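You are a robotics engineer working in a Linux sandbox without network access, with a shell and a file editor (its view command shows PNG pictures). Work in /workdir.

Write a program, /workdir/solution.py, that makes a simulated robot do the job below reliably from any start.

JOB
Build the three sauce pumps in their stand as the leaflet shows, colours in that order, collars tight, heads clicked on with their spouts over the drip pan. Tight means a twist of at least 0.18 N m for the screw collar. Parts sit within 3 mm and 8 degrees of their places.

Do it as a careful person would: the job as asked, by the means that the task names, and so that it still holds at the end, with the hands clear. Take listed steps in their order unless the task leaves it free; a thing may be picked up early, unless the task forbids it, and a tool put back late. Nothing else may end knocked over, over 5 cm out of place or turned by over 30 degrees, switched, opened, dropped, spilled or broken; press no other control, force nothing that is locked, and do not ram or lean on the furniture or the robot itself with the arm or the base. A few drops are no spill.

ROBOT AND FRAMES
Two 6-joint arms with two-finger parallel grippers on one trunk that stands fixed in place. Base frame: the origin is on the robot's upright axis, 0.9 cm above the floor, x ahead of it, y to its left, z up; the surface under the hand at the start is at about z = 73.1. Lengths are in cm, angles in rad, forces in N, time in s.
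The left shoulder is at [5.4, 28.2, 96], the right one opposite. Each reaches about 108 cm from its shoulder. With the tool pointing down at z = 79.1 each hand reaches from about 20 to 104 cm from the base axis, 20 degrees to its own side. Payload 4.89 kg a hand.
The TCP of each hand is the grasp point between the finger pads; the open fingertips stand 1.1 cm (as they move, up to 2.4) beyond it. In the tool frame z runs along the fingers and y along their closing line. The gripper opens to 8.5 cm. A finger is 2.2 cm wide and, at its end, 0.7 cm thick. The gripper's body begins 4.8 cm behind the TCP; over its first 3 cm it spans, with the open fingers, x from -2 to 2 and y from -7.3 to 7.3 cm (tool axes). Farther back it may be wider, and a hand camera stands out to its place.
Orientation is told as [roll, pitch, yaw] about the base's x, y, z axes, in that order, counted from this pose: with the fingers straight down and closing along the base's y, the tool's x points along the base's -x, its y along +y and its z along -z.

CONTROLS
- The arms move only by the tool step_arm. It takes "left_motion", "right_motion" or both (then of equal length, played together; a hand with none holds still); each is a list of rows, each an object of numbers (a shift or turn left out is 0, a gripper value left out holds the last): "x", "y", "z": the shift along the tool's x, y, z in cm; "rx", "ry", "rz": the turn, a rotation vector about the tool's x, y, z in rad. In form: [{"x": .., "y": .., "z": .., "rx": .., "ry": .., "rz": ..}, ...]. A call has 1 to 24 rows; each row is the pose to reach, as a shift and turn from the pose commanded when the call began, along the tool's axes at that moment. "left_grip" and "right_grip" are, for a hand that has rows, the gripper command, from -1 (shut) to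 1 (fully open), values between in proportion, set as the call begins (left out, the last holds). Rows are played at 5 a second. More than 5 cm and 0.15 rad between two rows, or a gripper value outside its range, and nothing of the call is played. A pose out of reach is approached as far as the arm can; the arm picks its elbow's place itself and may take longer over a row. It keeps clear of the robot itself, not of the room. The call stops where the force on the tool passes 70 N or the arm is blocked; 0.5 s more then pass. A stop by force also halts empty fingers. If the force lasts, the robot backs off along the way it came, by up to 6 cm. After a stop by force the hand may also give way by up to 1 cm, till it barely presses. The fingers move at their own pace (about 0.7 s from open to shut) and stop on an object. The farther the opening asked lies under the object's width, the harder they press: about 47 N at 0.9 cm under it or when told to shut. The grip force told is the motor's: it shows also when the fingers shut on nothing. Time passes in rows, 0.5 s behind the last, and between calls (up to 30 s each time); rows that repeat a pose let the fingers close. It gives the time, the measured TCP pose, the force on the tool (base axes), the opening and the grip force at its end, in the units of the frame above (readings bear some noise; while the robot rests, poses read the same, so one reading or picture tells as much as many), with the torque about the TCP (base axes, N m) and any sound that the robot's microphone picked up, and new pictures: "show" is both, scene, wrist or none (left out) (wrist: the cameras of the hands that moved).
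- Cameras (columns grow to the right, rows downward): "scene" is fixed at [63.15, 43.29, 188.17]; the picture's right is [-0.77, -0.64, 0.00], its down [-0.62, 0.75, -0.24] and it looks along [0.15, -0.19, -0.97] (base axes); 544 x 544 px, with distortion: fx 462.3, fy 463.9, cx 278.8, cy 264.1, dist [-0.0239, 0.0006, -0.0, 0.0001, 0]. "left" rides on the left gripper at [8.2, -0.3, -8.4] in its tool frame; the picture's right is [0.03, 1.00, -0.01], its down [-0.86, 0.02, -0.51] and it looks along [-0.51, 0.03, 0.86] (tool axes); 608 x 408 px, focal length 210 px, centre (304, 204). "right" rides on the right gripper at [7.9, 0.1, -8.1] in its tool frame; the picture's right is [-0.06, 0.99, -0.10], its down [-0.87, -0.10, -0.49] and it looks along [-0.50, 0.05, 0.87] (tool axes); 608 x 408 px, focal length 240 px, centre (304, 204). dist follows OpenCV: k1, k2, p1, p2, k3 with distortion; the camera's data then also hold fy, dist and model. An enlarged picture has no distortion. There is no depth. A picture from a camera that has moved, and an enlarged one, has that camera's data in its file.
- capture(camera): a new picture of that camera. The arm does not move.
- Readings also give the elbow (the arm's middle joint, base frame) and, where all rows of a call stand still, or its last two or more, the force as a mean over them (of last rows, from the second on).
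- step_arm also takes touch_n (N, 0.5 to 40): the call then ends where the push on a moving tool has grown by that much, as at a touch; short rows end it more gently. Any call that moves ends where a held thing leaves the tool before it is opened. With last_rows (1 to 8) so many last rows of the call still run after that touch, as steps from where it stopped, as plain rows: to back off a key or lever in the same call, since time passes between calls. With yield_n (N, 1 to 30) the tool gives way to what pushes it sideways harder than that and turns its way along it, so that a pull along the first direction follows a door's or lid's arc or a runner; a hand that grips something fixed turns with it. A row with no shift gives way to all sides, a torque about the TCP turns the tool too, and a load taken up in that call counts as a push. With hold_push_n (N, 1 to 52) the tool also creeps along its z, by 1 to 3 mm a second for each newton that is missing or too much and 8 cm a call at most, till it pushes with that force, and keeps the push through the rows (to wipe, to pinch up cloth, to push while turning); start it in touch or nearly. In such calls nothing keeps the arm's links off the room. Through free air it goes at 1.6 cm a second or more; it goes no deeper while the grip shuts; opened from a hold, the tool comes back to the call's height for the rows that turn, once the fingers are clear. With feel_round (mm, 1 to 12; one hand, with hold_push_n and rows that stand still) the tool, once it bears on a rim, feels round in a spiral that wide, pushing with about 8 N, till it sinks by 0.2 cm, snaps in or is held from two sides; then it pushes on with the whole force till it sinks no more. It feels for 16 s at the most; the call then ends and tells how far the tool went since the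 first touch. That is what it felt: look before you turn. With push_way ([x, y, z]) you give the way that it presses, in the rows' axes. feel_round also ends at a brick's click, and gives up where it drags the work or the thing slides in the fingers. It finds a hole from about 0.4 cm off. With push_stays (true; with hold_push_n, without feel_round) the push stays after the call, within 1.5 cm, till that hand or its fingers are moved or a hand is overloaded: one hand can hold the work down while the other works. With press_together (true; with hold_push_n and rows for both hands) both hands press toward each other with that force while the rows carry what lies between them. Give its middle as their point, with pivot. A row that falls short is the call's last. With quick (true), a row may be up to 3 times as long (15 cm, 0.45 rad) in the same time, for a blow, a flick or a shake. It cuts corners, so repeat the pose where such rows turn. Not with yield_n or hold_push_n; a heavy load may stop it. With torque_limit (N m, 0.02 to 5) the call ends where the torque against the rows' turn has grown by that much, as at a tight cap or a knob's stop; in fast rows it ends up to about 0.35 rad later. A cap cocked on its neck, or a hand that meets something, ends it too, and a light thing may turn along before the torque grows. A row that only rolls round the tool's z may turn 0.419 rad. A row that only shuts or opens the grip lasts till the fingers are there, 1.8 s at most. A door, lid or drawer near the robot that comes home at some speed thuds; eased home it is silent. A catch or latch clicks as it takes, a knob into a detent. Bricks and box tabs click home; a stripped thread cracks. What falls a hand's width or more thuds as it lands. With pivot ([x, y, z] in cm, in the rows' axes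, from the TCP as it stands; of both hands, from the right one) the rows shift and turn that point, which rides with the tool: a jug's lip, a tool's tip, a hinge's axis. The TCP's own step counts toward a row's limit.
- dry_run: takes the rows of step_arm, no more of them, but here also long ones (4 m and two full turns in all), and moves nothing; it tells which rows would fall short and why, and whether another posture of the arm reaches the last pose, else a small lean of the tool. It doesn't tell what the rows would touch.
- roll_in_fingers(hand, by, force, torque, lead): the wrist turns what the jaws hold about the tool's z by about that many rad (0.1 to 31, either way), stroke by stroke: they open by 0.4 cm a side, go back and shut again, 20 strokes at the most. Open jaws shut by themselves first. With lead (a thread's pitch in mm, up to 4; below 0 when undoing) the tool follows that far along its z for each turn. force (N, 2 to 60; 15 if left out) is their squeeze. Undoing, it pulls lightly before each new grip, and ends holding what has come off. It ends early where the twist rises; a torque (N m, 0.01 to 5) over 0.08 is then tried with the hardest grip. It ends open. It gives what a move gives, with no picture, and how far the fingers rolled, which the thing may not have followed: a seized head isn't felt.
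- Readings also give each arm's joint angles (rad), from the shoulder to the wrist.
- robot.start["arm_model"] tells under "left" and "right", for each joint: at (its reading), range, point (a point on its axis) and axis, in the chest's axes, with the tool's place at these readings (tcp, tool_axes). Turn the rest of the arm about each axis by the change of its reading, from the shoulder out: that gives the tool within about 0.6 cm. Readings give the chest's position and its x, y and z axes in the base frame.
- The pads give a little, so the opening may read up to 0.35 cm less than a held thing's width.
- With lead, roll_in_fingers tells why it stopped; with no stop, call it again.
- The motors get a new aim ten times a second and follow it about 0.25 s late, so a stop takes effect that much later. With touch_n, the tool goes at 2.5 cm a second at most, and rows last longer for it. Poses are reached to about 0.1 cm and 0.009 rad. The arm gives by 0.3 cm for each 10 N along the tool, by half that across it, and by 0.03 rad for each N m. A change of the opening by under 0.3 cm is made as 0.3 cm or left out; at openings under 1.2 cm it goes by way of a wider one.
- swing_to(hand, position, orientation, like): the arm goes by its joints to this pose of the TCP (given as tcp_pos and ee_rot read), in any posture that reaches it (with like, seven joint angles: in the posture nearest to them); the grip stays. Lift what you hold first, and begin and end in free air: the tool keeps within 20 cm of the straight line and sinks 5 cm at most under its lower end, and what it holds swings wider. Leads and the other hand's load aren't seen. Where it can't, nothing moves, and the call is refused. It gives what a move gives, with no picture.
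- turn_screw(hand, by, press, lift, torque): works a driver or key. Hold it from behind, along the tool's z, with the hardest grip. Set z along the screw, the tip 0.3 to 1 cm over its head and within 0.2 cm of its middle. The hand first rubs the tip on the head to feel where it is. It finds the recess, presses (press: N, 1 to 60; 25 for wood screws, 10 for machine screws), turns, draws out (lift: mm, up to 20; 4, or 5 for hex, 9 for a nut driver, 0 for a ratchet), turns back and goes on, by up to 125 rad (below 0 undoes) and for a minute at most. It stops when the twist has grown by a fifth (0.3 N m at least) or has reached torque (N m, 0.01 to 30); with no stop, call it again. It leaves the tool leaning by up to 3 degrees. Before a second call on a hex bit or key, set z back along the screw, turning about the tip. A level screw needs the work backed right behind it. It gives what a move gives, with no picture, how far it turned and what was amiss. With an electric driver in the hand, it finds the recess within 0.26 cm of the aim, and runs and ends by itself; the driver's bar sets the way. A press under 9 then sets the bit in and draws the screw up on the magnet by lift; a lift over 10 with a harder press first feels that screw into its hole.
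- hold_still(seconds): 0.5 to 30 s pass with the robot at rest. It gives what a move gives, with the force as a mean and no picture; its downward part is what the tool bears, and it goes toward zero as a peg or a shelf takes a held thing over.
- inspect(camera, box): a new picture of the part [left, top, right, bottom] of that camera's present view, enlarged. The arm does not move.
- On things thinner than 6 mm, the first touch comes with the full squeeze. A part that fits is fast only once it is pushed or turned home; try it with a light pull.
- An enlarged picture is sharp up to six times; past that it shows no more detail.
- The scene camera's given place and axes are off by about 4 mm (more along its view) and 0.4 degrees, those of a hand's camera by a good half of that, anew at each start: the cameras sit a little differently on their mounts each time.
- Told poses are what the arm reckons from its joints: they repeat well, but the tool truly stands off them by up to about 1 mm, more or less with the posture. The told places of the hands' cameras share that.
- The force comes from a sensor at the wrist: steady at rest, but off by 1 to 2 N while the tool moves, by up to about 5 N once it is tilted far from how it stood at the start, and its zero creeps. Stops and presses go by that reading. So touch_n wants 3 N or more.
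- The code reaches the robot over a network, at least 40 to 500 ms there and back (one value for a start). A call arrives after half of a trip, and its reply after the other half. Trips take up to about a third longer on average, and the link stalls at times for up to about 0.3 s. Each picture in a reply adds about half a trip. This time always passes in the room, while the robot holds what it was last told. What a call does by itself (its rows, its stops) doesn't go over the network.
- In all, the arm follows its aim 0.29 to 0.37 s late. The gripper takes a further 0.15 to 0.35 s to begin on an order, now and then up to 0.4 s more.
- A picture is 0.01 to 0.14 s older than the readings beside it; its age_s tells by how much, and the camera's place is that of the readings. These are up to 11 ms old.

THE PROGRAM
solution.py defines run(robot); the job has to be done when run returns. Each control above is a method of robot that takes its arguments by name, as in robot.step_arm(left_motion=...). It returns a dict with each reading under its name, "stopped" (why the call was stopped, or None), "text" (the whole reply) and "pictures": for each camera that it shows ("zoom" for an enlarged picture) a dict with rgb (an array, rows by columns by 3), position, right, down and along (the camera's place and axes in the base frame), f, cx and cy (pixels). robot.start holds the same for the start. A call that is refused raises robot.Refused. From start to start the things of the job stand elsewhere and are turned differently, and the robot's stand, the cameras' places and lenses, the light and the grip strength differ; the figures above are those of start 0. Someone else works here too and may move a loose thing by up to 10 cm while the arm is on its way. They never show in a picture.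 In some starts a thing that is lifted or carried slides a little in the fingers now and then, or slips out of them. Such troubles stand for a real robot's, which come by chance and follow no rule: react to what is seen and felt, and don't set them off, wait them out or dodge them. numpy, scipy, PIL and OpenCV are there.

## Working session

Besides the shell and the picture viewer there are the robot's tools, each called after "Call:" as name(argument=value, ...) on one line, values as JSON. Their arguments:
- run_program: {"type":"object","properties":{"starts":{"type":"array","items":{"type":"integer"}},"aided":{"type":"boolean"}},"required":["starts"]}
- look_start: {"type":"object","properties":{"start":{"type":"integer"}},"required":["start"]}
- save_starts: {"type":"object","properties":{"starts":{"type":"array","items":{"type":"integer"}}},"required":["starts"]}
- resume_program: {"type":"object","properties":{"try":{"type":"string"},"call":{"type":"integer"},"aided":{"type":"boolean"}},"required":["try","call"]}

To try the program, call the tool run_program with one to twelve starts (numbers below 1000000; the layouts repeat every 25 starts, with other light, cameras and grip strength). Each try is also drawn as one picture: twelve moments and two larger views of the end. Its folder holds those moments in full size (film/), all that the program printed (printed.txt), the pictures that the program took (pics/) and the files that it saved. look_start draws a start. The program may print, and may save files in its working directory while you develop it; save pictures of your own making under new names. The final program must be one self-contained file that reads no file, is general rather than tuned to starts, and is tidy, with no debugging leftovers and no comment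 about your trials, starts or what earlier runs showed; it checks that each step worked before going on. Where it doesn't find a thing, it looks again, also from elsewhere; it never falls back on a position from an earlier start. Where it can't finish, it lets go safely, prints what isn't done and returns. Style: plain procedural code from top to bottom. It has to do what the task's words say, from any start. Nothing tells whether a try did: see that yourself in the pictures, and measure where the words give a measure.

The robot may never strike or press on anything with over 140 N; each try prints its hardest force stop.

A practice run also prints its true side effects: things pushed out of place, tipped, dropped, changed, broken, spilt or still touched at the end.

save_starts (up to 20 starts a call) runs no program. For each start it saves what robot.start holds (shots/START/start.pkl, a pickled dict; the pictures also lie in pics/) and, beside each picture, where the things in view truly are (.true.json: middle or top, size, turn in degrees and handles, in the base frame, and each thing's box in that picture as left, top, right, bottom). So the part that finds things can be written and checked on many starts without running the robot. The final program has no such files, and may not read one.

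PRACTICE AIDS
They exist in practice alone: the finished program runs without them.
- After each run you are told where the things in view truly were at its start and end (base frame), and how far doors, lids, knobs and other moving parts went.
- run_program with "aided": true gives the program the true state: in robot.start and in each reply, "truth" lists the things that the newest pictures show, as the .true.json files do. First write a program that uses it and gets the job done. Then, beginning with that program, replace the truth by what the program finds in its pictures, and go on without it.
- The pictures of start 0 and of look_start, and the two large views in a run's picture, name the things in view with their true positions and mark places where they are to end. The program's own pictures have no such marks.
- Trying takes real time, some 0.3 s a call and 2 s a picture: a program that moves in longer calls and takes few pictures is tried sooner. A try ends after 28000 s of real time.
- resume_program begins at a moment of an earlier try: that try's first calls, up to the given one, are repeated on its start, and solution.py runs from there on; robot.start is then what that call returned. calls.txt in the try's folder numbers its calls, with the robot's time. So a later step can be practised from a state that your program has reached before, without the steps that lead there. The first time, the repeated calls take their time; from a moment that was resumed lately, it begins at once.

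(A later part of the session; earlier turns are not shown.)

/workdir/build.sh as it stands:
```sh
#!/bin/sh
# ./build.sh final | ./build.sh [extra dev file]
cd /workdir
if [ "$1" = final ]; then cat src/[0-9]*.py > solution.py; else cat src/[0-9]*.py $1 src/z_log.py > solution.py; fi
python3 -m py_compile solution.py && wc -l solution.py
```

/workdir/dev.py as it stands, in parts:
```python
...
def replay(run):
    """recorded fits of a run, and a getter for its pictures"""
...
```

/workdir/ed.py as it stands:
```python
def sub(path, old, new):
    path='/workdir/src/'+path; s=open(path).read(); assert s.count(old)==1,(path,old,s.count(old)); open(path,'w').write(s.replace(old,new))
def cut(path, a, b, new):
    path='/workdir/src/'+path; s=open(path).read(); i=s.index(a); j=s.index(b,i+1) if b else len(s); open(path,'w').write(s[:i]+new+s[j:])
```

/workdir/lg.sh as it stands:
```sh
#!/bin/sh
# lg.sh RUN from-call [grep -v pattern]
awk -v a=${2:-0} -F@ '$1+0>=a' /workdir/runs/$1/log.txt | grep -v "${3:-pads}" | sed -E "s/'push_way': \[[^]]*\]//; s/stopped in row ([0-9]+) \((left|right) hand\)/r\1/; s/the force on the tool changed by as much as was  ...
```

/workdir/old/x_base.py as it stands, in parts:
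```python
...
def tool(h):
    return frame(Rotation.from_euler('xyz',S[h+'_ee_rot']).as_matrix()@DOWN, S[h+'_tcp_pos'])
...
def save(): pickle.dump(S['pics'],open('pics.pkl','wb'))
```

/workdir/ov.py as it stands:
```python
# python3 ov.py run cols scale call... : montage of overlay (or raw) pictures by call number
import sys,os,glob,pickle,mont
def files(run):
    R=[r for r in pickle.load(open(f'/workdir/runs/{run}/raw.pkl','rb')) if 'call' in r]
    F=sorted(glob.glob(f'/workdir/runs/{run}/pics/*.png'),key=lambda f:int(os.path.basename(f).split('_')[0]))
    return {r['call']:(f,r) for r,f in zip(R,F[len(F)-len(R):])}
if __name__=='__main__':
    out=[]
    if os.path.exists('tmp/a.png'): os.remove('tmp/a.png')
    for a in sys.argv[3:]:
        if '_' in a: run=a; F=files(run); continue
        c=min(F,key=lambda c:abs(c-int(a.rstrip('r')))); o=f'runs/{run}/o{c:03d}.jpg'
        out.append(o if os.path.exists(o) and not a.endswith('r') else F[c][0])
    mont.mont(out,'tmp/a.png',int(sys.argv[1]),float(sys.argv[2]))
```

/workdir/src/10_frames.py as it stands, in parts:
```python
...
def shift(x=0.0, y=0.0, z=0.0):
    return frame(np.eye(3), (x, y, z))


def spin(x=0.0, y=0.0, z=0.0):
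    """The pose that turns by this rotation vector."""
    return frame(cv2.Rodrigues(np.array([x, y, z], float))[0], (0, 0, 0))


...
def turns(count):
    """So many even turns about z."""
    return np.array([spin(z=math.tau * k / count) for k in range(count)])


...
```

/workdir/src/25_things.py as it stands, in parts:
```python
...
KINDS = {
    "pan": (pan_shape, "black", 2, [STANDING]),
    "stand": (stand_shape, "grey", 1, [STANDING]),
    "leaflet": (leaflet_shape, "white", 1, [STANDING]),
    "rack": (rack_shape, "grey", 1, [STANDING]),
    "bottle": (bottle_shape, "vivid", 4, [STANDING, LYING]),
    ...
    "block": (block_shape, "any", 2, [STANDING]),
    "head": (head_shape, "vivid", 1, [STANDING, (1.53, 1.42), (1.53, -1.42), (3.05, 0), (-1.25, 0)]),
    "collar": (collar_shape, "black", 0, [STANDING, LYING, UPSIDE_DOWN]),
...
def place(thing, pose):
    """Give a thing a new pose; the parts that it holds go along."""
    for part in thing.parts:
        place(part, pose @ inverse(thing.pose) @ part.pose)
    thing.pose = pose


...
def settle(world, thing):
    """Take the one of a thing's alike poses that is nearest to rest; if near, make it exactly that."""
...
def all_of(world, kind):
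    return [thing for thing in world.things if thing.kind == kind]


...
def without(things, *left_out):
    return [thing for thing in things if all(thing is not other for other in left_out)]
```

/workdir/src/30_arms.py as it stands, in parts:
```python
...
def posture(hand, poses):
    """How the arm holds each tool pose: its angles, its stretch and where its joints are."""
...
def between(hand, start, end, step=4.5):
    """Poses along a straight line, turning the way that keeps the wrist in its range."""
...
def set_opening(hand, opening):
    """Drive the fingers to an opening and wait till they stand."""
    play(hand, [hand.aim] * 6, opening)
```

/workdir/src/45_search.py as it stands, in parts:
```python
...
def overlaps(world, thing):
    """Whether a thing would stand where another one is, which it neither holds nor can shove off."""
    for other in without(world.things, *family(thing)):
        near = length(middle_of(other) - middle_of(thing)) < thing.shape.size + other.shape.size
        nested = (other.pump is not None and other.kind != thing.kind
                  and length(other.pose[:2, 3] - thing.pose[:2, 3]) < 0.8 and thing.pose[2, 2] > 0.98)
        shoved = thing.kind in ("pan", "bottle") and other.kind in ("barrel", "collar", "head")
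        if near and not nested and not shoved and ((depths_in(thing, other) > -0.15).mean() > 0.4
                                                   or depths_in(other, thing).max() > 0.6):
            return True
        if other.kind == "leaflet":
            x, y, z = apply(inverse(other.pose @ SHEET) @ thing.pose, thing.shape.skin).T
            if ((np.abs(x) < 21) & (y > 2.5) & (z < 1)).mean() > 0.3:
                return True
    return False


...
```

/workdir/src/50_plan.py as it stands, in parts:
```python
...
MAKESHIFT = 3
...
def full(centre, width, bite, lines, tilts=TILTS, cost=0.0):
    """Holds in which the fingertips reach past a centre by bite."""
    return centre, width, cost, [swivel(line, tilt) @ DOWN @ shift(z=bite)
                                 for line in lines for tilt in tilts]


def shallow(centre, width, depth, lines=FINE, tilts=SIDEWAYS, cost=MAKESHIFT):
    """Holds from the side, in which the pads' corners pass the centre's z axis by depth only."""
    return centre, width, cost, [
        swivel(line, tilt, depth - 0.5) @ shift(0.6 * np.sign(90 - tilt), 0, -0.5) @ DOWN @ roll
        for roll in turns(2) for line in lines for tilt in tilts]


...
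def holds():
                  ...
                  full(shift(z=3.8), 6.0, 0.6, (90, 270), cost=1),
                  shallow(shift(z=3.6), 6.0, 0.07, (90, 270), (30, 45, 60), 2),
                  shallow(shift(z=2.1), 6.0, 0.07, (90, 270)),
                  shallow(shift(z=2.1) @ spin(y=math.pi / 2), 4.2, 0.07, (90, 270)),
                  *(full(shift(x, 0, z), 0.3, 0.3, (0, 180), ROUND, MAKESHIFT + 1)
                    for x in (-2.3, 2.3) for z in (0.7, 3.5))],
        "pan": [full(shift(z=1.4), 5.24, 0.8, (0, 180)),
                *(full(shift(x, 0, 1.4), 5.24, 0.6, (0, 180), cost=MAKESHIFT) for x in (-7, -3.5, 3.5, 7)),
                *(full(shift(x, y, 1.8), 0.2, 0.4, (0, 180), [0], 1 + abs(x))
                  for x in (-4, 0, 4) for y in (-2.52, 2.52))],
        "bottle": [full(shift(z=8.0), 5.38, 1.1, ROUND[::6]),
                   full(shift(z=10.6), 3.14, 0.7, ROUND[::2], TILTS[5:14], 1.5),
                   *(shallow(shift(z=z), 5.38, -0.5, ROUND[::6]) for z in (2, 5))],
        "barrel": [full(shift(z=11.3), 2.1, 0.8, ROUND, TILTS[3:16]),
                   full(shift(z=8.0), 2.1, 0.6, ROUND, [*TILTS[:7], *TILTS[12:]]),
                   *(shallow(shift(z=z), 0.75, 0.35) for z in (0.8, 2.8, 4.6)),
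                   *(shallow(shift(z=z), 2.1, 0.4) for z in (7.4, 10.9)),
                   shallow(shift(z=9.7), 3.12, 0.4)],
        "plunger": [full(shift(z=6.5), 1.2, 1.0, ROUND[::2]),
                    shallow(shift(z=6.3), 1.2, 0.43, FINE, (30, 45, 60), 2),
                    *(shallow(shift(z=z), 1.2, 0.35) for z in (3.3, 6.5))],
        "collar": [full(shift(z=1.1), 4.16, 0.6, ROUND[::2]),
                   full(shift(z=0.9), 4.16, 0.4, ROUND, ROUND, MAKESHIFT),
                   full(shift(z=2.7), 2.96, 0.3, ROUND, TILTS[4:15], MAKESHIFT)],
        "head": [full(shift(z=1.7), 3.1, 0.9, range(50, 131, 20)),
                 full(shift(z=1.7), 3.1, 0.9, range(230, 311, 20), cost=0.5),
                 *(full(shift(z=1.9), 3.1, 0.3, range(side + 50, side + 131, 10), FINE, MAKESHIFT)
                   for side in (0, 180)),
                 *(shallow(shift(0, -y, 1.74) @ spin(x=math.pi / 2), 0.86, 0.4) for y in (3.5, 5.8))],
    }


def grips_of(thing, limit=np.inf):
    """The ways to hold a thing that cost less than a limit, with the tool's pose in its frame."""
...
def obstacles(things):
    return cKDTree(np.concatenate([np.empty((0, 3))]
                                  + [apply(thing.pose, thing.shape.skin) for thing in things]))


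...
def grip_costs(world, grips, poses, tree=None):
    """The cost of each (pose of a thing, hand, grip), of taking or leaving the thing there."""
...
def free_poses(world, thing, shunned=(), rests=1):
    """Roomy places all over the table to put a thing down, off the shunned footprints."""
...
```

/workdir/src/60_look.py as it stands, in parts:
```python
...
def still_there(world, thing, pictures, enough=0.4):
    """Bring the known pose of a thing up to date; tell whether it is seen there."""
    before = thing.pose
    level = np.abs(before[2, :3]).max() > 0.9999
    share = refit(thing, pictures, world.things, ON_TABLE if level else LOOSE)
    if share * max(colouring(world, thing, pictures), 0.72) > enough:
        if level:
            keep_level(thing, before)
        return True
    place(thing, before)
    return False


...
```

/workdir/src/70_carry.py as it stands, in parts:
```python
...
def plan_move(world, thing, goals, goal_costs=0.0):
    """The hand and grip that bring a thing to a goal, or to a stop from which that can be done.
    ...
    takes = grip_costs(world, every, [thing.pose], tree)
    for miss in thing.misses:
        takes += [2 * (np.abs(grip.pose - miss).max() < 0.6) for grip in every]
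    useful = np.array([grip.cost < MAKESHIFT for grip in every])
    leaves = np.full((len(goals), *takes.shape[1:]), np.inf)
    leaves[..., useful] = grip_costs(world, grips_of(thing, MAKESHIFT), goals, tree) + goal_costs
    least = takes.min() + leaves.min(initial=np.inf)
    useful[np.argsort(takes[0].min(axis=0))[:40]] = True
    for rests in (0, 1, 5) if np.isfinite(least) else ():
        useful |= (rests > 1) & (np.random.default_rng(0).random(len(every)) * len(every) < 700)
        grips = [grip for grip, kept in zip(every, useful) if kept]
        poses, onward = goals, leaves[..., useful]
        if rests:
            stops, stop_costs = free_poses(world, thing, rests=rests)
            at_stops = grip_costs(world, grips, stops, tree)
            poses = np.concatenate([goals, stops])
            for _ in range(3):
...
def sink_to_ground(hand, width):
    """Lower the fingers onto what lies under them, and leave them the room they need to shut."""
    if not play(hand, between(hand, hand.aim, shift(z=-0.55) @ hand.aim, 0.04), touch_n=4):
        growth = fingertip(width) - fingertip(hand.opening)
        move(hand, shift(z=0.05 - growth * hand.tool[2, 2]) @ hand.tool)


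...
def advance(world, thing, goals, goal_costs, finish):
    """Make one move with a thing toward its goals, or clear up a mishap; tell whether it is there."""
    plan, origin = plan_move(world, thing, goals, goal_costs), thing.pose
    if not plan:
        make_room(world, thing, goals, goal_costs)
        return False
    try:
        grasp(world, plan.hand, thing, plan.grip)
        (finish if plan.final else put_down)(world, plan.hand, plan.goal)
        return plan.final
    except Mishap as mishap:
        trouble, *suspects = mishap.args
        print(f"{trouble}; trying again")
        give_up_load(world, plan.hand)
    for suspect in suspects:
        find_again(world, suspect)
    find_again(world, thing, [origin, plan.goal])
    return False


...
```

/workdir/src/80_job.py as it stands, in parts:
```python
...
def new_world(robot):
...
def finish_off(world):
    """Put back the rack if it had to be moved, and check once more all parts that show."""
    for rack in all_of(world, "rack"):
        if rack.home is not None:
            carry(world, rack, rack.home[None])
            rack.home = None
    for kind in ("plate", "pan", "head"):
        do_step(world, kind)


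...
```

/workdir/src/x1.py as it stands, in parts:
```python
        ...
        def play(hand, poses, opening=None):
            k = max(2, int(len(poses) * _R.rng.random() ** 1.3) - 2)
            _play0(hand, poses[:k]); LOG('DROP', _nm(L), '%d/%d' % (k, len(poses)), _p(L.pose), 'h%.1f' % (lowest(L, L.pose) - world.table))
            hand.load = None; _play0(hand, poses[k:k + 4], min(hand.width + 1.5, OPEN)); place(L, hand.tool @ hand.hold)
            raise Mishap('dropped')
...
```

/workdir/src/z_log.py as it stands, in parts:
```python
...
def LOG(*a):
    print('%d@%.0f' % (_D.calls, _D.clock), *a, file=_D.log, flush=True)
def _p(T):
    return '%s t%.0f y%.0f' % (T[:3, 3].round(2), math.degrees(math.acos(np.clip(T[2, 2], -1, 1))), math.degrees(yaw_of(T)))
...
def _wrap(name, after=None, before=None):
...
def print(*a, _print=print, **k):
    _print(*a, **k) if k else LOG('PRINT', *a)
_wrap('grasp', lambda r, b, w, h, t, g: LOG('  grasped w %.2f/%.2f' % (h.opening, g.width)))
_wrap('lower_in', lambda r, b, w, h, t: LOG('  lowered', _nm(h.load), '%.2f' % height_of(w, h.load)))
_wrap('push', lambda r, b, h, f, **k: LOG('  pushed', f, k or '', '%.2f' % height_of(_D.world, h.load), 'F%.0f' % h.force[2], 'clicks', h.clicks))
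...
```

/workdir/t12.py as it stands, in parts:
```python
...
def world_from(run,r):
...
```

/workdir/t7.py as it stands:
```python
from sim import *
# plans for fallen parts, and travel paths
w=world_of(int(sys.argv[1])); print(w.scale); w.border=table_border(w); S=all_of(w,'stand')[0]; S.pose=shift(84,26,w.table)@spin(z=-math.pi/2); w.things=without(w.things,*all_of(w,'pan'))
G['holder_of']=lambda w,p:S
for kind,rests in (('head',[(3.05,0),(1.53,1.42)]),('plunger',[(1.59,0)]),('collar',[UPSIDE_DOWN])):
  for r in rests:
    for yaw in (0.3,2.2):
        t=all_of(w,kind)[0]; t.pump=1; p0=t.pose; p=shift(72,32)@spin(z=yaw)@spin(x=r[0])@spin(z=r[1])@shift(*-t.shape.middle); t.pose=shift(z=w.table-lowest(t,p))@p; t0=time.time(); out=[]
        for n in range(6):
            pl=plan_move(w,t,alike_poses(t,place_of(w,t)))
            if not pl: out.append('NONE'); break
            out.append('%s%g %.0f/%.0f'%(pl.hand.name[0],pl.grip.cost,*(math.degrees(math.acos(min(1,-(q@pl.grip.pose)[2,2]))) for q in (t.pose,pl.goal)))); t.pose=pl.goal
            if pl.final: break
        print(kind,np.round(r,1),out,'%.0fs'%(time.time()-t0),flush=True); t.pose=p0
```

```bash
cd /workdir && python3 ov.py 4 0.6 017_start55 158 160 017_start9 627 629 017_start37 380 382 017_start36 420 417 017_start79 585 583 017_start52 670 727; W=130 ./lg.sh 017_start37 330 "glimpses\|NONE" | head -16;  W=130 ./lg.sh 017_start36 400 "glimpses\|NONE" | head -14; W=130 ./lg.sh 017_start79 580 "glimpses\|NONE" | head -5
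```

```text
333@933 fit barrel 0.00 d [0. 0. 0.] 0.0deg [60.06 46.48 81.03] t69 y141
340@958 fit barrel 0.00 d [0. 0. 0.] 0.0deg [60.06 46.48 81.03] t69 y141
347@982 fit barrel 0.33 d [0. 0. 0.] 0.0deg [58.03 66.76 74.27] t81 y3
354@1008 fit barrel 0.00 d [0. 0. 0.] 0.0deg [60.06 46.48 81.03] t69 y141
361@1032 fit barrel 0.00 d [0. 0. 0.] 0.0deg [60.06 46.48 81.03] t69 y141
368@1057 fit barrel 0.00 d [0. 0. 0.] 0.0deg [60.06 46.48 81.03] t69 y141
374@1078 fit barrel 0.32 d [0. 0. 0.] 0.0deg [104.94 31.62 75.02] t84 y-170
382@1110 fit barrel 0.42 d [0. 0. 0.] 0.0deg [105.4 42.74 74.65] t83 y2
382@1110 found again barrel [105.4 42.74 74.86] t83 y2
382@1110 PRINT the barrel cant be reached
384@1139 == checkpoint barrel
384@1139 PLAN barrel 2s [81.24 41. 74.86] t83 y179 left w2.1 take [81.41 53.05 77.46] t142 y-91 leave [84.27 16.37 88.92] t135 y16
386@1146 fit barrel 0.79 d [-0. -0.09 -0.06] 0.2deg [81.23 40.91 74.78] t83 y179
389@1154 grasped w 2.09/2.06
391@1157 DROP barrel 2/30 [81.21 40.88 81.41] t83 y179 h6.6
392@1159 ~ {} [79.8, 51.37, 86.36] F [0.8, 0.6, 0.6] M [-0.03, 0.06, -0.04] w 3.56 heard: thud
402@1222 grasped w 5.18/5.18
406@1231 held bottleY 0.89 d [-0.13 0.02 -0.04] 0.4deg [83.46 -3.97 81.33] t1 y180 hue 0.86/1.05
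406@1231 fit stand 0.82 d [-0.03 0.08 -0. ] 0.9deg [80.09 4.01 73.66] t0 y-89
407@1237 lowered bottleY 3.31
408@1239 pushed 8 1.13 F1 clicks 0
409@1258 ~ {hold_push_n: 8, , feel_round: 2} [83.57, -4.28, 82.92] F [-1.4, -6.0, 7.9] M [-0.05, 0.15, 0.17] w 5.18 the right tool
409@1258 pushed 8 {feel_round: 2} 0.08 F8 clicks 0
410@1260 pushed 8 0.07 F7 clicks 0
416@1276 seat bottleB 0.73 d [0.17 -0.1 -0.05] 1.3deg [83.6 11.65 74.33] t0 y-1 hue 0.56/0.59
416@1276 seat bottleR 0.71 d [0.12 -0.08 -0.03] 1.5deg [83.63 3.97 74.35] t0 y179 hue 0.12/0.21
416@1276 seat bottleY 0.80 d [0.09 -0.07 0.02] 0.3deg [83.68 -3.73 74.39] t0 y-180 hue 0.86/1.05
417@1278 == checkpoint barrel
417@1278 PLAN barrel 2s [72.23 59.3 74.09] t83 y71 left w2.0 take [83.09 55.57 76.89] t157 y161 leave [82.22 12.13 87.58] t120 y16
420@1289 fit barrel 0.25 d [-0.08 -0.07 -0.02] 1.4deg [72.12 59.2 74.24] t85 y71
580@1797 seat headR 0.69 d [-0.03 0.05 -0.09] 1.1deg [85.34 18.04 88.76] t0 y-91 hue -0.00/-0.05
580@1797 seat headY 0.80 d [-0.03 -0.08 -0.03] 0.3deg [85.37 10.4 88.82] t0 y-90 hue 0.82/0.85
580@1797 seat headB 0.76 d [0.1 0.01 -0.02] 0.1deg [85.43 25.53 88.84] t0 y-90 hue 0.48/0.46
581@1799 == checkpoint plate
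585@1807 seat plateR 0.72 d [-0. -0.1 -0.1] 0.3deg [81.96 18.01 75.86] t0 y90 hue 0.01/0.02
```

View /workdir/tmp/a.png

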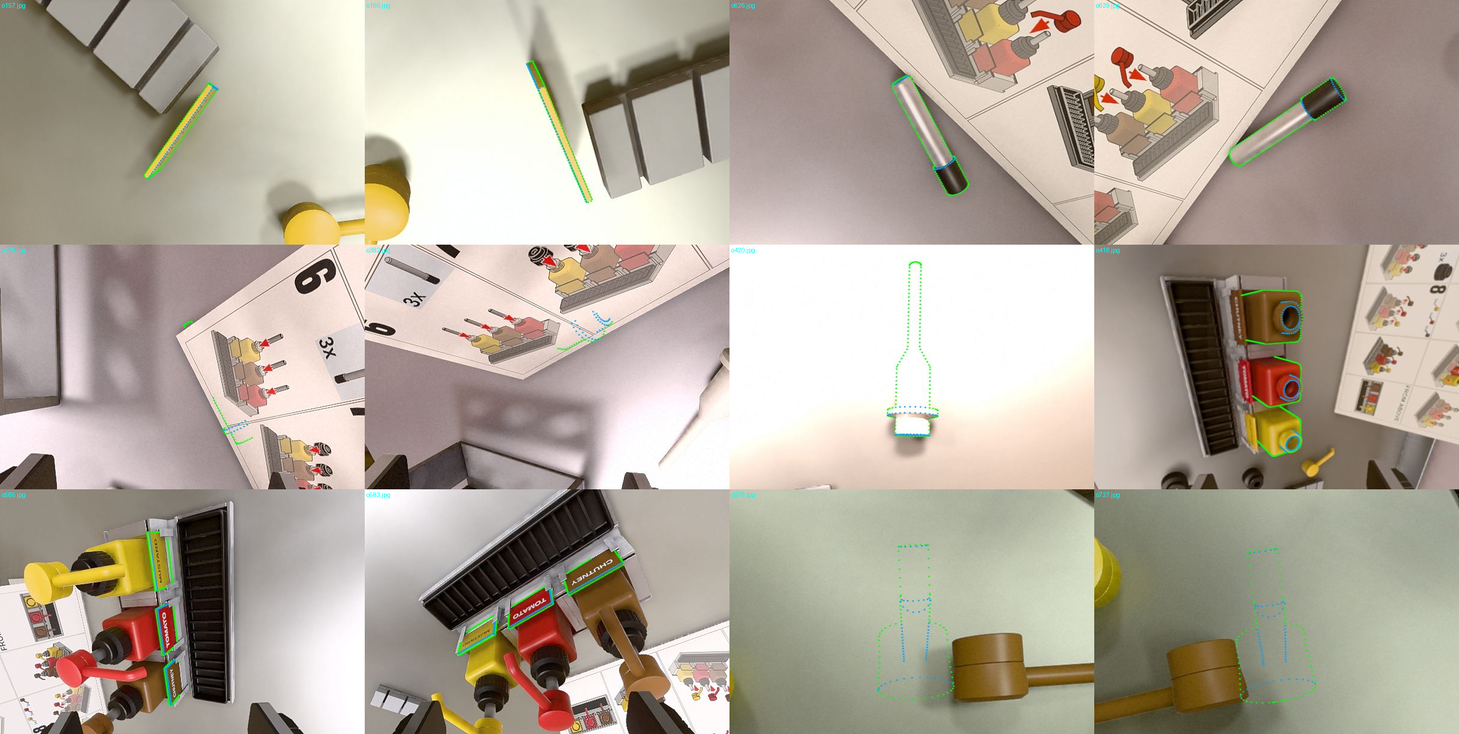

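```bash
cd /workdir && W=150 ./lg.sh 017_start52 630 "glimpses\|NONE" | grep "PLAN\|found\|DROP\|PRINT" | head -20; echo; W=150 ./lg.sh 017_start10 445 "glimpses" | head -8; echo; W=150 ./lg.sh 017_start76 430 "glimpses" | head -8; cat > t13.py <<'E'
from t12 import *
import sim
for run,c in (('017_start55',160),('017_start9',629)):
    R,pics,F=replay(run); r=[r for r in R if r['calls'][-1]==c][-1]; w,t=world_from(run,r); t.pose=r['pose']
    if t.kind=='plate' and t.pose[2,2]>0: t.pose=t.pose@shift(z=4.2*w.scale)@spin(y=math.pi)
    settle(w,t); w.things.append(t); t.pump=1; g=grips_of(t)
    for name,th in (('all',without(w.things,t)),('none',all_of(w,'block'))):
        c=grip_costs(w,g,[t.pose],obstacles(th)); print(name,np.isfinite(c).sum(axis=2),c.min())
    print(np.isfinite(grip_costs(w,g,[t.pose])).sum(axis=2), [len(free_poses(w,t,rests=k)[0]) for k in (1,2,3)],len(g))
E
OMP_NUM_THREADS=1 python3 t13.py
```

```text
631@2024 PLAN headB 0s [61.05 -1.92 74.95] t0 y-17 left w2.9 take [61.05 -1.92 78.08] t180 y-147 leave [81.38 17.88 93.29] t180 y140 
638@2041 DROP headB 2/22 [65. -1.52 77.6 ] t0 y-25 h2.6
639@2042 PRINT dropped; trying again
655@2089 found again headB [68.43 -1.36 76.35] t88 y6
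655@2089 PLAN headB 31s [68.43 -1.36 76.35] t88 y6 right w0.8 take [65.37 -4.67 77.93] t140 y-165 leave [66.19 -0.63 80.51] t122 y-97 VIA
668@2154 PLAN headB 0s [66.56 -2.83 76.27] t72 y-60 right w2.9 take [68.46 -1.73 78.14] t153 y-150 leave [80.3 17.88 92.84] t135 y-180 
670@2158 PRINT the head is not where it was seen; trying again
686@2205 found again headB [65.23 -0.01 76.35] t88 y136
686@2205 PLAN headB 32s [65.23 -0.01 76.35] t88 y136 right w0.8 take [65.64 4.54 77.81] t153 y-65 leave [68.05 -0.63 77.68] t119 y-140 VIA
694@2258 PRINT the head slipped out of the fingers; trying again
711@2309 found again headB [74.44 -4.7 77.49] t180 y39
711@2309 PLAN headB 32s [74.44 -4.7 77.49] t180 y39 left w0.8 take [70.48 0.26 77.83] t138 y129 leave [66. -5.47 82.18] t114 y60 VIA
724@2375 PLAN headB 0s [67.17 -3.44 76.27] t72 y-30 right w2.9 take [68.27 -1.54 78.14] t153 y-120 leave [80.3 17.88 92.84] t135 y-180 
727@2385 PRINT the head is not where it was seen; trying again
743@2432 found again headB [69.96 -4.74 76.35] t88 y144
743@2432 PLAN headB 34s [69.96 -4.74 76.35] t88 y144 right w0.8 take [74.02 -4.61 78.06] t176 y-21 leave [68.25 -1.81 78.06] t176 y180 VIA
757@2498 PLAN headB 33s [72. -0.24 76.35] t88 y-15 right w0.8 take [67.96 -2.26 77.93] t140 y174 leave [66.19 -0.63 80.51] t122 y-97 VIA
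769@2556 PLAN headB 0s [66.56 -2.83 76.27] t72 y-60 right w2.9 take [68.46 -1.73 78.14] t153 y-150 leave [80.3 17.88 92.84] t135 y-180 
771@2560 PRINT the head is not where it was seen; trying again
787@2608 found again headB [65.01 0.18 76.35] t88 y135

445@1257 lowered plateR 0.16
446@1259 pushed 5 0.16 F4 clicks 0
452@1271 seat plateR 0.72 d [-0.08 0.04 0.11] 0.1deg [77.87 6.26 76.33] t0 y90 hue 0.00/-0.03
452@1271 seat plateB 0.62 d [0.03 0.08 0.05] 0.9deg [77.97 21.61 76.27] t0 y89 hue 0.50/0.43
452@1271 seat plateY 0.78 d [-0.02 0.02 0.09] 0.2deg [77.92 13.9 76.31] t0 y90 hue 0.80/0.71
453@1272 == checkpoint pan
453@1272 PLAN pan 0s [96. 60. 73.81] t0 y-30 left w0.2 take [94.79 57.91 77.62] t180 y150 leave [71.34 13.87 78.31] t180 y90 
456@1282 fit pan 0.76 d [0.13 -0.16 0. ] 0.0deg [96.13 59.84 73.81] t0 y-30

430@1325 fit barrel 0.74 d [0. 0. 0.] 0.0deg [95.62 43.91 73.41] t84 y1
437@1352 fit barrel 0.78 d [0. 0. 0.] 0.0deg [95.61 43.94 73.3 ] t84 y1
437@1352 found again barrel [95.61 43.93 73.41] t83 y1
437@1352 PLAN barrel 6s [95.61 43.93 73.41] t83 y1 left w2.0 take [95.74 36.42 76.18] t173 y91 leave [70.11 58.18 76.18] t173 y-120 VIA
440@1368 fit barrel 0.80 d [-0. 0.02 0.03] 0.6deg [95.62 43.96 73.52] t84 y1
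442@1374 PRINT the fingers met something on their way to the barrel; trying again
444@1378 FIND AGAIN barrel
451@1398 fit barrel 0.75 d [0. 0. 0.] 0.0deg [95.55 43.87 73.29] t83 y1
all [[ 4 37]] 3.2654483409892086
none [[ 4 37]] 3.2654483409892086
[[12 68]] [142, 360, 602] 464
all [[0 0]] inf
none [[0 0]] inf
[[238  66]] [222, 222, 222] 6108
```

```bash
cd /workdir && cat > e1.py <<'E'
from ed import *
sub('25_things.py',', (3.05, 0), (-1.25, 0)]',', (3.05, 0)]')
sub('70_carry.py','(0, 1, 5)','(0, 1, 4)')
sub('50_plan.py','''                 *(shallow(shift(0, -y, 1.74)''','''                 shallow(shift(z=1.9), 3.1, 0.1, (28, 34, 40, 140, 146, 152)),
                 *(shallow(shift(0, -y, 1.74)''')
sub('50_plan.py','0.86, 0.4) for y in (3.5, 5.8))],','0.86, 0.4, cost=MAKESHIFT + 1)\n                   for y in (3.5, 5.8))],')
sub('50_plan.py','''                    *(shallow(shift(z=z), 1.2, 0.35) for z in (3.3, 6.5))],''','''                    *(shallow(shift(z=z), 1.2, 0.2) for z in (3.3, 6.9)), shallow(shift(z=0.6), 1.44, 0.1)],''')
sub('70_carry.py','''    plan, origin = plan_move(world, thing, goals, goal_costs), thing.pose
    if not plan:
''','''    for origin in thing.pose @ turns(KINDS[thing.kind][2] or 4):
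        place(thing, origin)
        plan = plan_move(world, thing, goals, goal_costs)
        if plan:
            break
    else:
        settle(world, thing)
''')
sub('80_job.py','for kind in ("plate", "pan", "head"):','for kind in ("pan", "head"):')
sub('80_job.py','check once more all parts that show','check once more the parts that can shift')
sub('60_look.py','''    """Bring the known pose of a thing up to date; tell whether it is seen there."""
''','''    """Bring the known pose of a thing up to date; tell whether it is seen there, glare aside."""
    for picture in pictures:
        picture.free *= cv2.dilate(np.float32(picture.rgb.min(axis=2) < 240), np.ones((13, 13)))
''')
sub('45_search.py','((np.abs(x) < 21) & (y > 2.5) & (z < 1)).mean() > 0.3','((np.abs(x) < 22) & (z < np.where(y > 2.5, 1, 0))).mean() > 0.3')
sub('z_log.py',"_wrap('lower_in'","_wrap('give_up_load', None, lambda w, h: LOG('   state', _p(h.tool), 'F', h.force, 'M', h.reply[h.name + '_ft_torque'], 'w', h.opening, (h.reply['stopped'] or '')[:30]))\n_wrap('sink_to_ground', lambda r, b, h, w: LOG('  sunk %.2f' % (h.tool[2, 3] - b + .15)), lambda h, w: h.tool[2, 3])\n_wrap('lower_in'")
E
python3 e1.py; export OMP_NUM_THREADS=1; python3 t13.py | tail -3 & python3 t7.py 2; wait; python3 ov.py 4 0.6 017_start10 456 478 017_start76 440 437 017_start36 688 731 778 017_start10 219; python3 -c "
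import ov,numpy as np
from PIL import Image
a=np.array(Image.open(ov.files('017_start36')[420][0]).convert('RGB'))[20:150,200:400].min(2); print(np.percentile(a,[0,1,50]))"
```

```text
all [[ 0 24]] 4.384927190976439
none [[ 0 27]] 4.384927190976439
[[356 194]] [222, 222, 222] 8868
0.9400971542744895
head [3. 0.] ['NONE'] 45s
head [3. 0.] ['NONE'] 43s
head [1.5 1.4] ['l3 49/42', 'l0 0/0'] 6s
head [1.5 1.4] ['l3 41/60', 'l0 0/0'] 44s
plunger [1.6 0. ] ['l2 46/45'] 6s
plunger [1.6 0. ] ['l2 31/60'] 6s
collar [3.1 0. ] ['l0 45/45', 'l0 45/45'] 39s
collar [3.1 0. ] ['l0 45/45', 'l0 45/45'] 40s
[250. 252. 255.]
```

View /workdir/tmp/a.png

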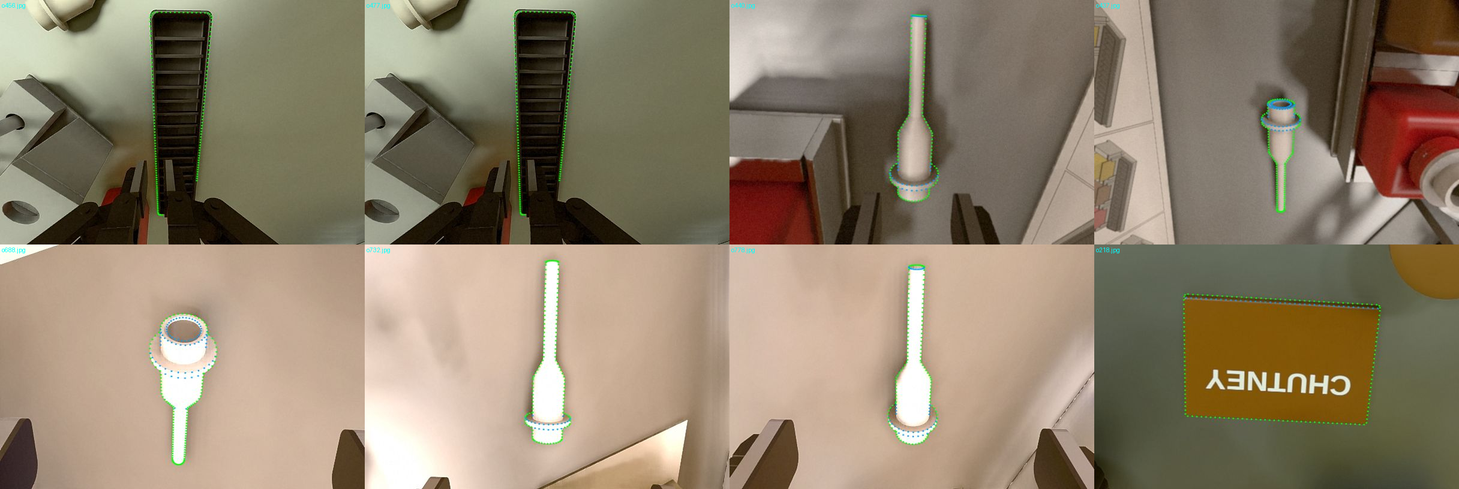

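```bash
cd /workdir && W=170 ./lg.sh 017_start10 188 "glimpses\|FIND\|name up\|d \[0. 0. 0.\]\|found" | head -32;  W=170 ./lg.sh 017_start36 684 "glimpses\|FIND\|name up\|d \[0. 0. 0.\]\|found" | head -12
```

```text
190@536 PLAN plateB 13s [83.85 -20.16 77.87] t180 y87 left w0.3 take [84.07 -16.42 78.77] t135 y-94 leave [76.55 -19.5 80.43] t135 y120 VIA
193@564 fit plateB 0.71 d [0.06 0. -0. ] 0.2deg [83.91 -20.16 77.87] t180 y87 hue 0.37/0.43
196@572 grasped w 0.28/0.29
198@576 ~ {} [83.12, -16.83, 82.71] F [0.6, -1.6, 3.1] M [0.5, 0.12, 0.02] w 0.0 r4: the held thing left the tool
198@576 PRINT the plate slipped out of the fingers; trying again
214@617 PLAN plateB 2s [79.43 -19.54 73.95] t90 y77 right w5.7 take [81.39 -19.99 75.88] t180 y167 leave [80. -22. 75.88] t180 y120 VIA
218@632 fit plateB 0.85 d [0.06 0.04 -0.02] 0.5deg [79.49 -19.48 73.94] t90 y77 hue 0.54/0.43
223@645 PRINT the fingers did not get the plate; trying again
239@687 PLAN plateB 2s [79.43 -19.58 73.95] t90 y77 right w4.0 take [81.39 -20.03 76.19] t180 y-103 leave [80. -22. 76.19] t180 y-150 VIA
242@698 fit plateB 0.83 d [0.05 0.04 -0.02] 0.1deg [79.48 -19.55 73.93] t90 y77 hue 0.53/0.43
247@711 grasped w 4.00/4.02
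250@716 held plateB 0.83 d [-0.02 0.01 -0. ] 0.4deg [78.99 -20.28 76.45] t90 y30 hue 0.54/0.43
254@724 PLAN plateB 0s [78.99 -20.26 73.95] t90 y30 right w5.7 take [81.04 -23.79 75.86] t135 y120 leave [75.97 21.52 80.3 ] t135 y-180 
256@729 fit plateB 0.91 d [-0.03 -0.02 -0. ] 0.0deg [78.97 -20.28 73.94] t90 y30 hue 0.46/0.43
261@740 grasped w 5.75/5.75
263@744 ~ {} [78.18, -10.12, 81.95] F [1.5, -2.3, -0.4] M [0.34, 0.17, 0.01] w 4.6 r7: the held thing left the tool
263@744 PRINT the plate slipped out of the fingers; trying again
279@785 PLAN plateB 1s [79.2 -16.49 73.95] t90 y90 right w5.7 take [81.21 -16.48 75.88] t180 y-180 leave [80. -22. 75.88] t180 y120 VIA
282@795 fit plateB 0.84 d [0.05 -0. -0. ] 0.1deg [79.25 -16.5 73.95] t90 y90 hue 0.55/0.43
287@808 PRINT the fingers did not get the plate; trying again
304@852 PLAN plateB 2s [79.24 -16.16 73.95] t90 y90 left w5.7 take [81.19 -16.15 75.99] t156 y0 leave [79.97 -21.95 75.99] t156 y-60 VIA
308@868 fit plateB 0.82 d [0.03 -0.02 -0.02] 0.2deg [79.27 -16.2 73.93] t90 y91 hue 0.51/0.43
313@881 grasped w 5.75/5.75
315@888 ~ {} [80.52, -19.47, 81.66] F [-0.4, -0.1, 1.2] M [0.06, 0.02, 0.06] w 4.53 r24: the held thing left the tool
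315@888 PRINT the plate slipped out of the fingers; trying again
332@934 PLAN plateB 2s [84.8 -22.97 74.81] t89 y96 right w4.0 take [86.86 -23.82 76.93] t169 y-84 leave [81.65 -22.2 76.24] t174 y-150 VIA
335@952 fit plateB 0.84 d [-0.02 0.08 -0.02] 1.5deg [84.78 -22.85 74.75] t87 y96 hue 0.51/0.43
338@960 grasped w 4.00/4.02
341@966 held plateB 0.82 d [-0.03 0.03 -0.04] 0.2deg [81. -20.22 76.47] t90 y30 hue 0.53/0.43
345@975 PLAN plateB 0s [80.99 -20.26 73.95] t90 y30 right w5.7 take [83.04 -23.79 75.86] t135 y120 leave [75.97 21.52 80.3 ] t135 y-180 
347@979 fit plateB 0.91 d [-0.07 0.03 -0. ] 0.1deg [80.93 -20.23 73.95] t90 y30 hue 0.46/0.43
352@991 grasped w 5.75/5.75
684@2239 pushed 8 0.13 F8 clicks 0
686@2244 PLAN barrel 9s [111.47 46.47 74.09] t83 y-22 left w2.0 take [106.81 37.3 77.28] t154 y-105 leave [82.99 24.88 77.28] t154 y-173 VIA
688@2256 fit barrel 0.85 d [0.07 0.02 -0.01] 0.9deg [111.64 46.44 74.06] t83 y-23
691@2266 PRINT the fingers did not get the barrel; trying again
707@2310 PLAN barrel 9s [111.75 46.52 74.09] t83 y-22 left w2.0 take [106.95 37.18 77.29] t151 y77 leave [78.37 56.36 77.29] t151 y-110 VIA
710@2328 fit barrel 0.88 d [-0.05 0.02 -0. ] 0.3deg [111.74 46.52 74.08] t83 y-23
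713@2337 ~ {} [106.98, 37.12, 78.14] F [-1.3, -0.3, 4.6] M [0.04, 0.12, 0.05] w 0.79 r1: the held thing left the tool
713@2337 PRINT the fingers did not get the barrel; trying again
729@2381 PLAN barrel 8s [112.26 46.94 74.09] t83 y-21 left w2.0 take [107.72 38.16 77.1 ] t150 y72 leave [78.23 55.72 77.1 ] t150 y-117 VIA
732@2398 fit barrel 0.88 d [-0.06 0.04 -0.02] 0.4deg [112.21 46.98 74.11] t84 y-21
734@2405 PRINT the fingers met something on their way to the barrel; trying again
750@2450 PLAN barrel 8s [112.26 46.96 74.09] t83 y-20 left w3.0 take [108.22 38.74 76.99] t149 y79 leave [77.85 55.09 76.99] t149 y-111 VIA
```

```bash
cd /workdir && cat > e1.py <<'E'
from ed import *
sub('50_plan.py','''                 shallow(shift(z=1.9), 3.1, 0.1, (28, 34, 40, 140, 146, 152)),
''','''                 *(shallow(shift(z=z), width, 0.1, (28, 34, 40, 140, 146, 152))
                   for z, width in ((0.7, 2.96), (1.9, 3.1))),
''')
sub('70_carry.py','shift(z=0.05 - growth * hand.tool[2, 2])','shift(z=-0.5 * growth * hand.tool[2, 2])')
sub('70_carry.py','and leave them the room they need to shut','and leave them a little room to shut')
sub('50_plan.py','full(shift(x, y, 1.8), 0.2, 0.4, (0, 180), [0], 1 + abs(x))','full(shift(x, y, 1.8), 0.2, 0.4, (0, 180), [0], 2 + abs(x))')
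E
python3 e1.py; export OMP_NUM_THREADS=1; sed -i "s/,('plunger',\[(1.59,0)\]),('collar',\[UPSIDE_DOWN\]))/,)/" t7.py; python3 t7.py 2 & python3 t7.py 7; wait; grep -h -A3 "PLAN pan.*w0.2" runs/01[4567]*/log.txt | grep "grasped\|PRINT" | sed 's/^[^ ]* *//' | cut -c1-40 | sort | uniq -c; W=170 ./lg.sh 017_start10 453 "glimpses\|FIND\|name up\|d \[0. 0. 0.\]\|found" | grep PLAN | head -6;  W=170 ./lg.sh 017_start76 437 "glimpses\|FIND\|name up\|d \[0. 0. 0.\]\|found" | grep PLAN | head -6
```

```text
0.9825366940456883
head [3. 0.] ['l3 28/64', 'r3 54/36', 'l0 0/0'] 72s
0.9400971542744895
head [3. 0.] ['l3 28/64', 'l3 54/36', 'l0 0/0'] 89s
head [3. 0.] ['l3 28/64', 'r3 54/36', 'l0 0/0'] 71s
head [1.5 1.4] ['l3 54/36', 'l0 0/0'] 37s
head [1.5 1.4] ['l4 31/60', 'l0 0/0'] 37s
head [3. 0.] ['l3 4/4', 'l3 28/64', 'l3 54/36', 'l0 0/0'] 133s
head [1.5 1.4] ['l3 38/54', 'l0 0/0'] 6s
head [1.5 1.4] ['l3 19/19', 'r3 54/36', 'l0 0/0'] 89s
      8 PRINT the fingers did not get the pan; t
      5 PRINT the fingers met something on their
     43 PRINT the pan is not where it was seen; 
      3 grasped w 0.26/0.19
      2 grasped w 0.26/0.20
      8 grasped w 0.27/0.19
      1 grasped w 0.27/0.20
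      5 grasped w 0.28/0.19
      1 grasped w 0.28/0.20
     16 grasped w 0.29/0.19
      2 grasped w 0.29/0.20
453@1272 PLAN pan 0s [96. 60. 73.81] t0 y-30 left w0.2 take [94.79 57.91 77.62] t180 y150 leave [71.34 13.87 78.31] t180 y90 
475@1331 PLAN pan 0s [96.07 59.93 73.81] t0 y150 left w0.2 take [94.87 57.84 77.62] t180 y150 leave [71.34 13.87 78.31] t180 y90 
496@1384 PLAN pan 0s [96.06 59.9 73.81] t0 y150 left w0.2 take [94.86 57.81 77.62] t180 y-30 leave [71.34 13.87 78.31] t180 y-90 
517@1440 PLAN pan 0s [96.05 59.93 73.81] t0 y150 left w0.2 take [94.85 57.84 77.62] t180 y150 leave [71.34 13.87 78.31] t180 y90 
538@1494 PLAN pan 0s [96.06 59.92 73.81] t0 y150 left w0.2 take [94.85 57.83 77.62] t180 y-30 leave [71.34 13.87 78.31] t180 y-90 
557@1545 PLAN bottleB 0s [76.59 38.08 73.81] t0 y67 left w5.2 take [76.59 38.08 82.49] t180 y157 leave [81.41 21.59 83.2 ] t180 y-180 
437@1352 PLAN barrel 6s [95.61 43.93 73.41] t83 y1 left w2.0 take [95.74 36.42 76.18] t173 y91 leave [70.11 58.18 76.18] t173 y-120 VIA
458@1428 PLAN barrel 7s [95.59 43.9 73.41] t83 y1 left w2.0 take [95.72 36.39 76.18] t173 y-89 leave [68. 38.21 76.18] t173 y90 VIA
478@1499 PLAN barrel 7s [95.59 43.91 73.41] t83 y1 left w2.0 take [95.78 33.19 76.36] t173 y91 leave [71.71 60.97 76.36] t173 y-120 VIA
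499@1570 PLAN barrel 7s [95.61 43.88 73.41] t83 y1 left w2.0 take [95.75 33.16 76.36] t173 y-89 leave [68. 41.42 76.36] t173 y90 VIA
520@1642 PLAN barrel 7s [95.62 43.87 73.41] t83 y1 left w2.0 take [95.7 37.27 75.82] t143 y-89 leave [68. 37.31 75.82] t143 y90 VIA
534@1688 PLAN barrel 3s [68. 30.7 73.41] t83 y180 left w2.0 take [68. 42.66 76. ] t142 y-90 leave [86.27 18.41 87.37] t135 y165 
```

```bash
cd /workdir && sed -n '438,444p' runs/017_start76/calls.txt; cat > src/x7.py <<'E'

def _run(robot):
    world = new_world(robot); hand = world.hands[0]
    tool = hand.tool @ shift(z=6); tool = shift(z=.03) @ tool
    LOG(_p(hand.tool), posture(hand, np.array([hand.tool, tool])).stretch, hand.force)
    set_opening(hand, 3.04)
    ok = play(hand, between(hand, hand.aim, tool @ shift(z=-4)) + [tool @ shift(z=-0.3), tool, tool], touch_n=6)
    LOG(ok, _p(hand.tool), hand.force, hand.reply['left_ft_torque'], hand.reply['stopped'])
    robot.capture(camera='left'); robot.capture(camera='scene')
E
./build.sh src/x7.py
```

```text
438 1366.2 s step_arm
439 1368.1 s step_arm
440 1368.4 s inspect
441 1370.7 s step_arm
442 1373.8 s step_arm
443 1376.3 s step_arm
444 1378.4 s step_arm
2206 solution.py
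```

Call:
resume_program(try="017_start76", call=439)

```text
start 76: the program ran to its end; ended at 2452 s after 392 calls; force stops 0; side effects: none; picture: runs/018_start76/film.png
truly, at the start (base frame, cm): pump stand middle [91.8, 26.1, 75.5], turned -90.0 degrees; pump bottle middle [88.6, 71.6, 78.5], turned -11.0 degrees; pump barrel middle [71.5, 77.1, 74.1], turned 67.0 degrees; pump plunger middle [83.0, 58.1, 77.2], turned 122.0 degrees; name plate middle [91.5, -8.4, 75.7], turned -107.0 degrees; pump bottle middle [63.2, 76.6, 78.5], turned 34.0 degrees; pump barrel middle [96.5, 51.1, 74.1], turned 18.0 degrees; pump plunger middle [80.1, 53.6, 77.2], turned -144.0 degrees; name plate middle [88.3, -7.3, 75.7], turned -107.0 degrees; pump bottle middle [77.4, 34.3, 78.5], turned -161.0 degrees; pump barrel middle [66.8, 57.3, 74.1], turned 20.0 degrees; pump plunger middle [77.3, 49.0, 77.2], turned -170.0 degrees; name plate middle [85.3, -5.3, 75.7], turned -107.0 degrees; drip pan middle [63.7, 30.3, 74.1], turned 100.0 degrees; screw collar middle [70.0, -14.3, 74.6], turned -81.0 degrees; pump head middle [91.9, 4.2, 74.4], turned -121.0 degrees
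truly, at the end (base frame, cm): pump stand middle [84.0, 25.8, 75.5], turned -90.0 degrees; pump bottle middle [87.6, 33.6, 79.3], turned 0.0 degrees; pump barrel middle [87.6, 33.6, 80.7], turned -46.0 degrees; pump plunger middle [83.0, 58.1, 77.2], turned 122.0 degrees; name plate middle [84.0, 33.7, 77.7], turned -89.0 degrees; pump bottle middle [87.4, 25.8, 79.3], turned 0.0 degrees; pump barrel middle [95.7, 38.5, 74.1], turned -164.0 degrees; pump plunger middle [80.1, 53.6, 77.2], turned -144.0 degrees; name plate middle [83.9, 25.9, 77.7], turned -90.0 degrees; pump bottle middle [87.5, 18.1, 79.3], turned 0.0 degrees; pump barrel middle [87.4, 25.8, 80.7], turned 16.0 degrees; pump plunger middle [77.3, 49.0, 77.2], turned -170.0 degrees; name plate middle [83.9, 18.0, 77.7], turned -91.0 degrees; drip pan middle [79.6, 25.9, 74.8], turned 89.0 degrees; screw collar middle [70.0, -14.3, 74.6], turned -81.0 degrees; pump head middle [91.9, 4.2, 74.4], turned -121.0 degrees
```

```bash
cd /workdir && cut -c1-300 runs/018_start76/log.txt | head; tail -4 runs/018_start76/calls.txt; ls runs/018_start76/pics | tail -3
```

```text
3@1371    ~ {} [95.57, 37.14, 95.05] F [-0.6, -0.7, 0.7] M [0.1, -0.07, 0.0] w 8.53 left hand out of reach, approached as far as the arm can: row 4 (row 4: joint 3 at its end (1 is at the shoulder); short by 4.4 cm and 0.0 rad)
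5@1374   fit pads 0.69 d [0. 0. 0.] 0.0deg [ 47.99  49.96 110.05] t180 y-180
8@1378   fit pads 0.75 d [0. 0. 0.] 0.0deg [ 48.01 -50.01 110.04] t180 y180
30@1411 table True 73.9114399759424 0.9607908809802239
30@1411 search leaflet 0s ('[104.76  30.88  73.23] t1 y-93', 0.61) 
30@1411 search head 0s ('[94.39  2.66 73.61] t3 y-122', 0.54) ('doubt', [array([80.35,  6.59, 75.53]), array([105.36,  -7.27,  75.59])])
34@1444 search head 1s ('doubt', [array([80.5 ,  6.14, 74.77])])
39@1456 search head 1s ('doubt', [array([105.3 ,  -6.44,  74.79])])
44@1470 search head 1s 
48@1482 search head 0s ('[80.16  6.18 73.91] t0 y-37', 0.72) 
828 2445.2 s step_arm
829 2446.5 s step_arm
830 2446.8 s inspect
831 2452.0 s step_arm
891_zoom.png
894_zoom.json
894_zoom.png
```

```bash
cd /workdir && sed -i 's/def _run(/def run(/' src/x7.py && ./build.sh src/x7.py && grep -n "^def run\|^_run" solution.py
```

```text
2206 solution.py
2094:def run(robot):
2106:def run(robot):
2201:_run = run
2202:def run(robot):
```

Call:
resume_program(try="017_start76", call=439)

```text
start 76: the program ran to its end; ended at 1375 s after 6 calls; force stops 0; side effects: sauce bottle is still touched; picture: runs/019_start76/film.png
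truly, at the start (base frame, cm): pump stand middle [91.8, 26.1, 75.5], turned -90.0 degrees; pump bottle middle [88.6, 71.6, 78.5], turned -11.0 degrees; pump barrel middle [71.5, 77.1, 74.1], turned 67.0 degrees; pump plunger middle [83.0, 58.1, 77.2], turned 122.0 degrees; name plate middle [91.5, -8.4, 75.7], turned -107.0 degrees; pump bottle middle [63.2, 76.6, 78.5], turned 34.0 degrees; pump barrel middle [96.5, 51.1, 74.1], turned 18.0 degrees; pump plunger middle [80.1, 53.6, 77.2], turned -144.0 degrees; name plate middle [88.3, -7.3, 75.7], turned -107.0 degrees; pump bottle middle [77.4, 34.3, 78.5], turned -161.0 degrees; pump barrel middle [66.8, 57.3, 74.1], turned 20.0 degrees; pump plunger middle [77.3, 49.0, 77.2], turned -170.0 degrees; name plate middle [85.3, -5.3, 75.7], turned -107.0 degrees; drip pan middle [63.7, 30.3, 74.1], turned 100.0 degrees; screw collar middle [70.0, -14.3, 74.6], turned -81.0 degrees; pump head middle [91.9, 4.2, 74.4], turned -121.0 degrees
truly, at the end (base frame, cm): pump stand middle [84.0, 25.8, 75.5], turned -90.0 degrees; pump bottle middle [87.4, 33.4, 79.3], turned 0.0 degrees; pump barrel middle [87.3, 33.5, 80.8], turned -46.0 degrees; name plate middle [84.0, 33.6, 77.7], turned -89.0 degrees; pump bottle middle [87.3, 25.8, 79.3], turned 0.0 degrees; pump barrel middle [95.7, 38.5, 74.1], turned -164.0 degrees; name plate middle [83.9, 25.9, 77.7], turned -90.0 degrees; pump bottle middle [87.5, 18.1, 79.3], turned 0.0 degrees; pump barrel middle [87.3, 25.8, 80.7], turned 16.0 degrees; pump plunger middle [77.3, 49.0, 77.2], turned -170.0 degrees; name plate middle [83.9, 18.0, 77.7], turned -91.0 degrees; drip pan middle [79.6, 25.9, 74.8], turned 89.0 degrees; screw collar middle [70.0, -14.3,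 74.6], turned -81.0 degrees; pump head middle [91.9, 4.2, 74.4], turned -121.0 degrees; screw collar middle [66.1, 3.2, 74.6], turned 168.0 degrees; pump head middle [78.6, 4.1, 74.4], turned -38.0 degrees
```

```bash
cd /workdir && cut -c1-300 runs/019_start76/log.txt | head; ls runs/019_start76/pics | tail -4
```

```text
2@0 [95.72 37.11 82.14] t173 y91 [79.3 78.8] [-0.7  0.   1.1]
4@1374 False [95.75 36.58 77.05] t173 y91 [-0.3  0.4  1.2] [-0.01, -0.05, -0.03] stopped in row 3 (left hand): the force on the tool changed by as much as was asked; the commanded pose now lies on the row's line, as far along as the tool got
6@1374 cpu 0
498_left.json
498_left.png
499_scene.json
499_scene.png
```

```bash
cd /workdir && ls runs/019_start76/film | tail -5; python3 -c "
from PIL import Image
a=Image.open('runs/019_start76/film.png'); print(a.size); w,h=a.size; a.crop((0,int(h*.55),w,h)).resize((1100,int(1100*h*.45/w))).save('tmp/a.png')"
```

```text
07_1375s.png
08_1375s.png
09_1375s.png
10_1375s.png
11_1375s.png
(1280, 1000)
```

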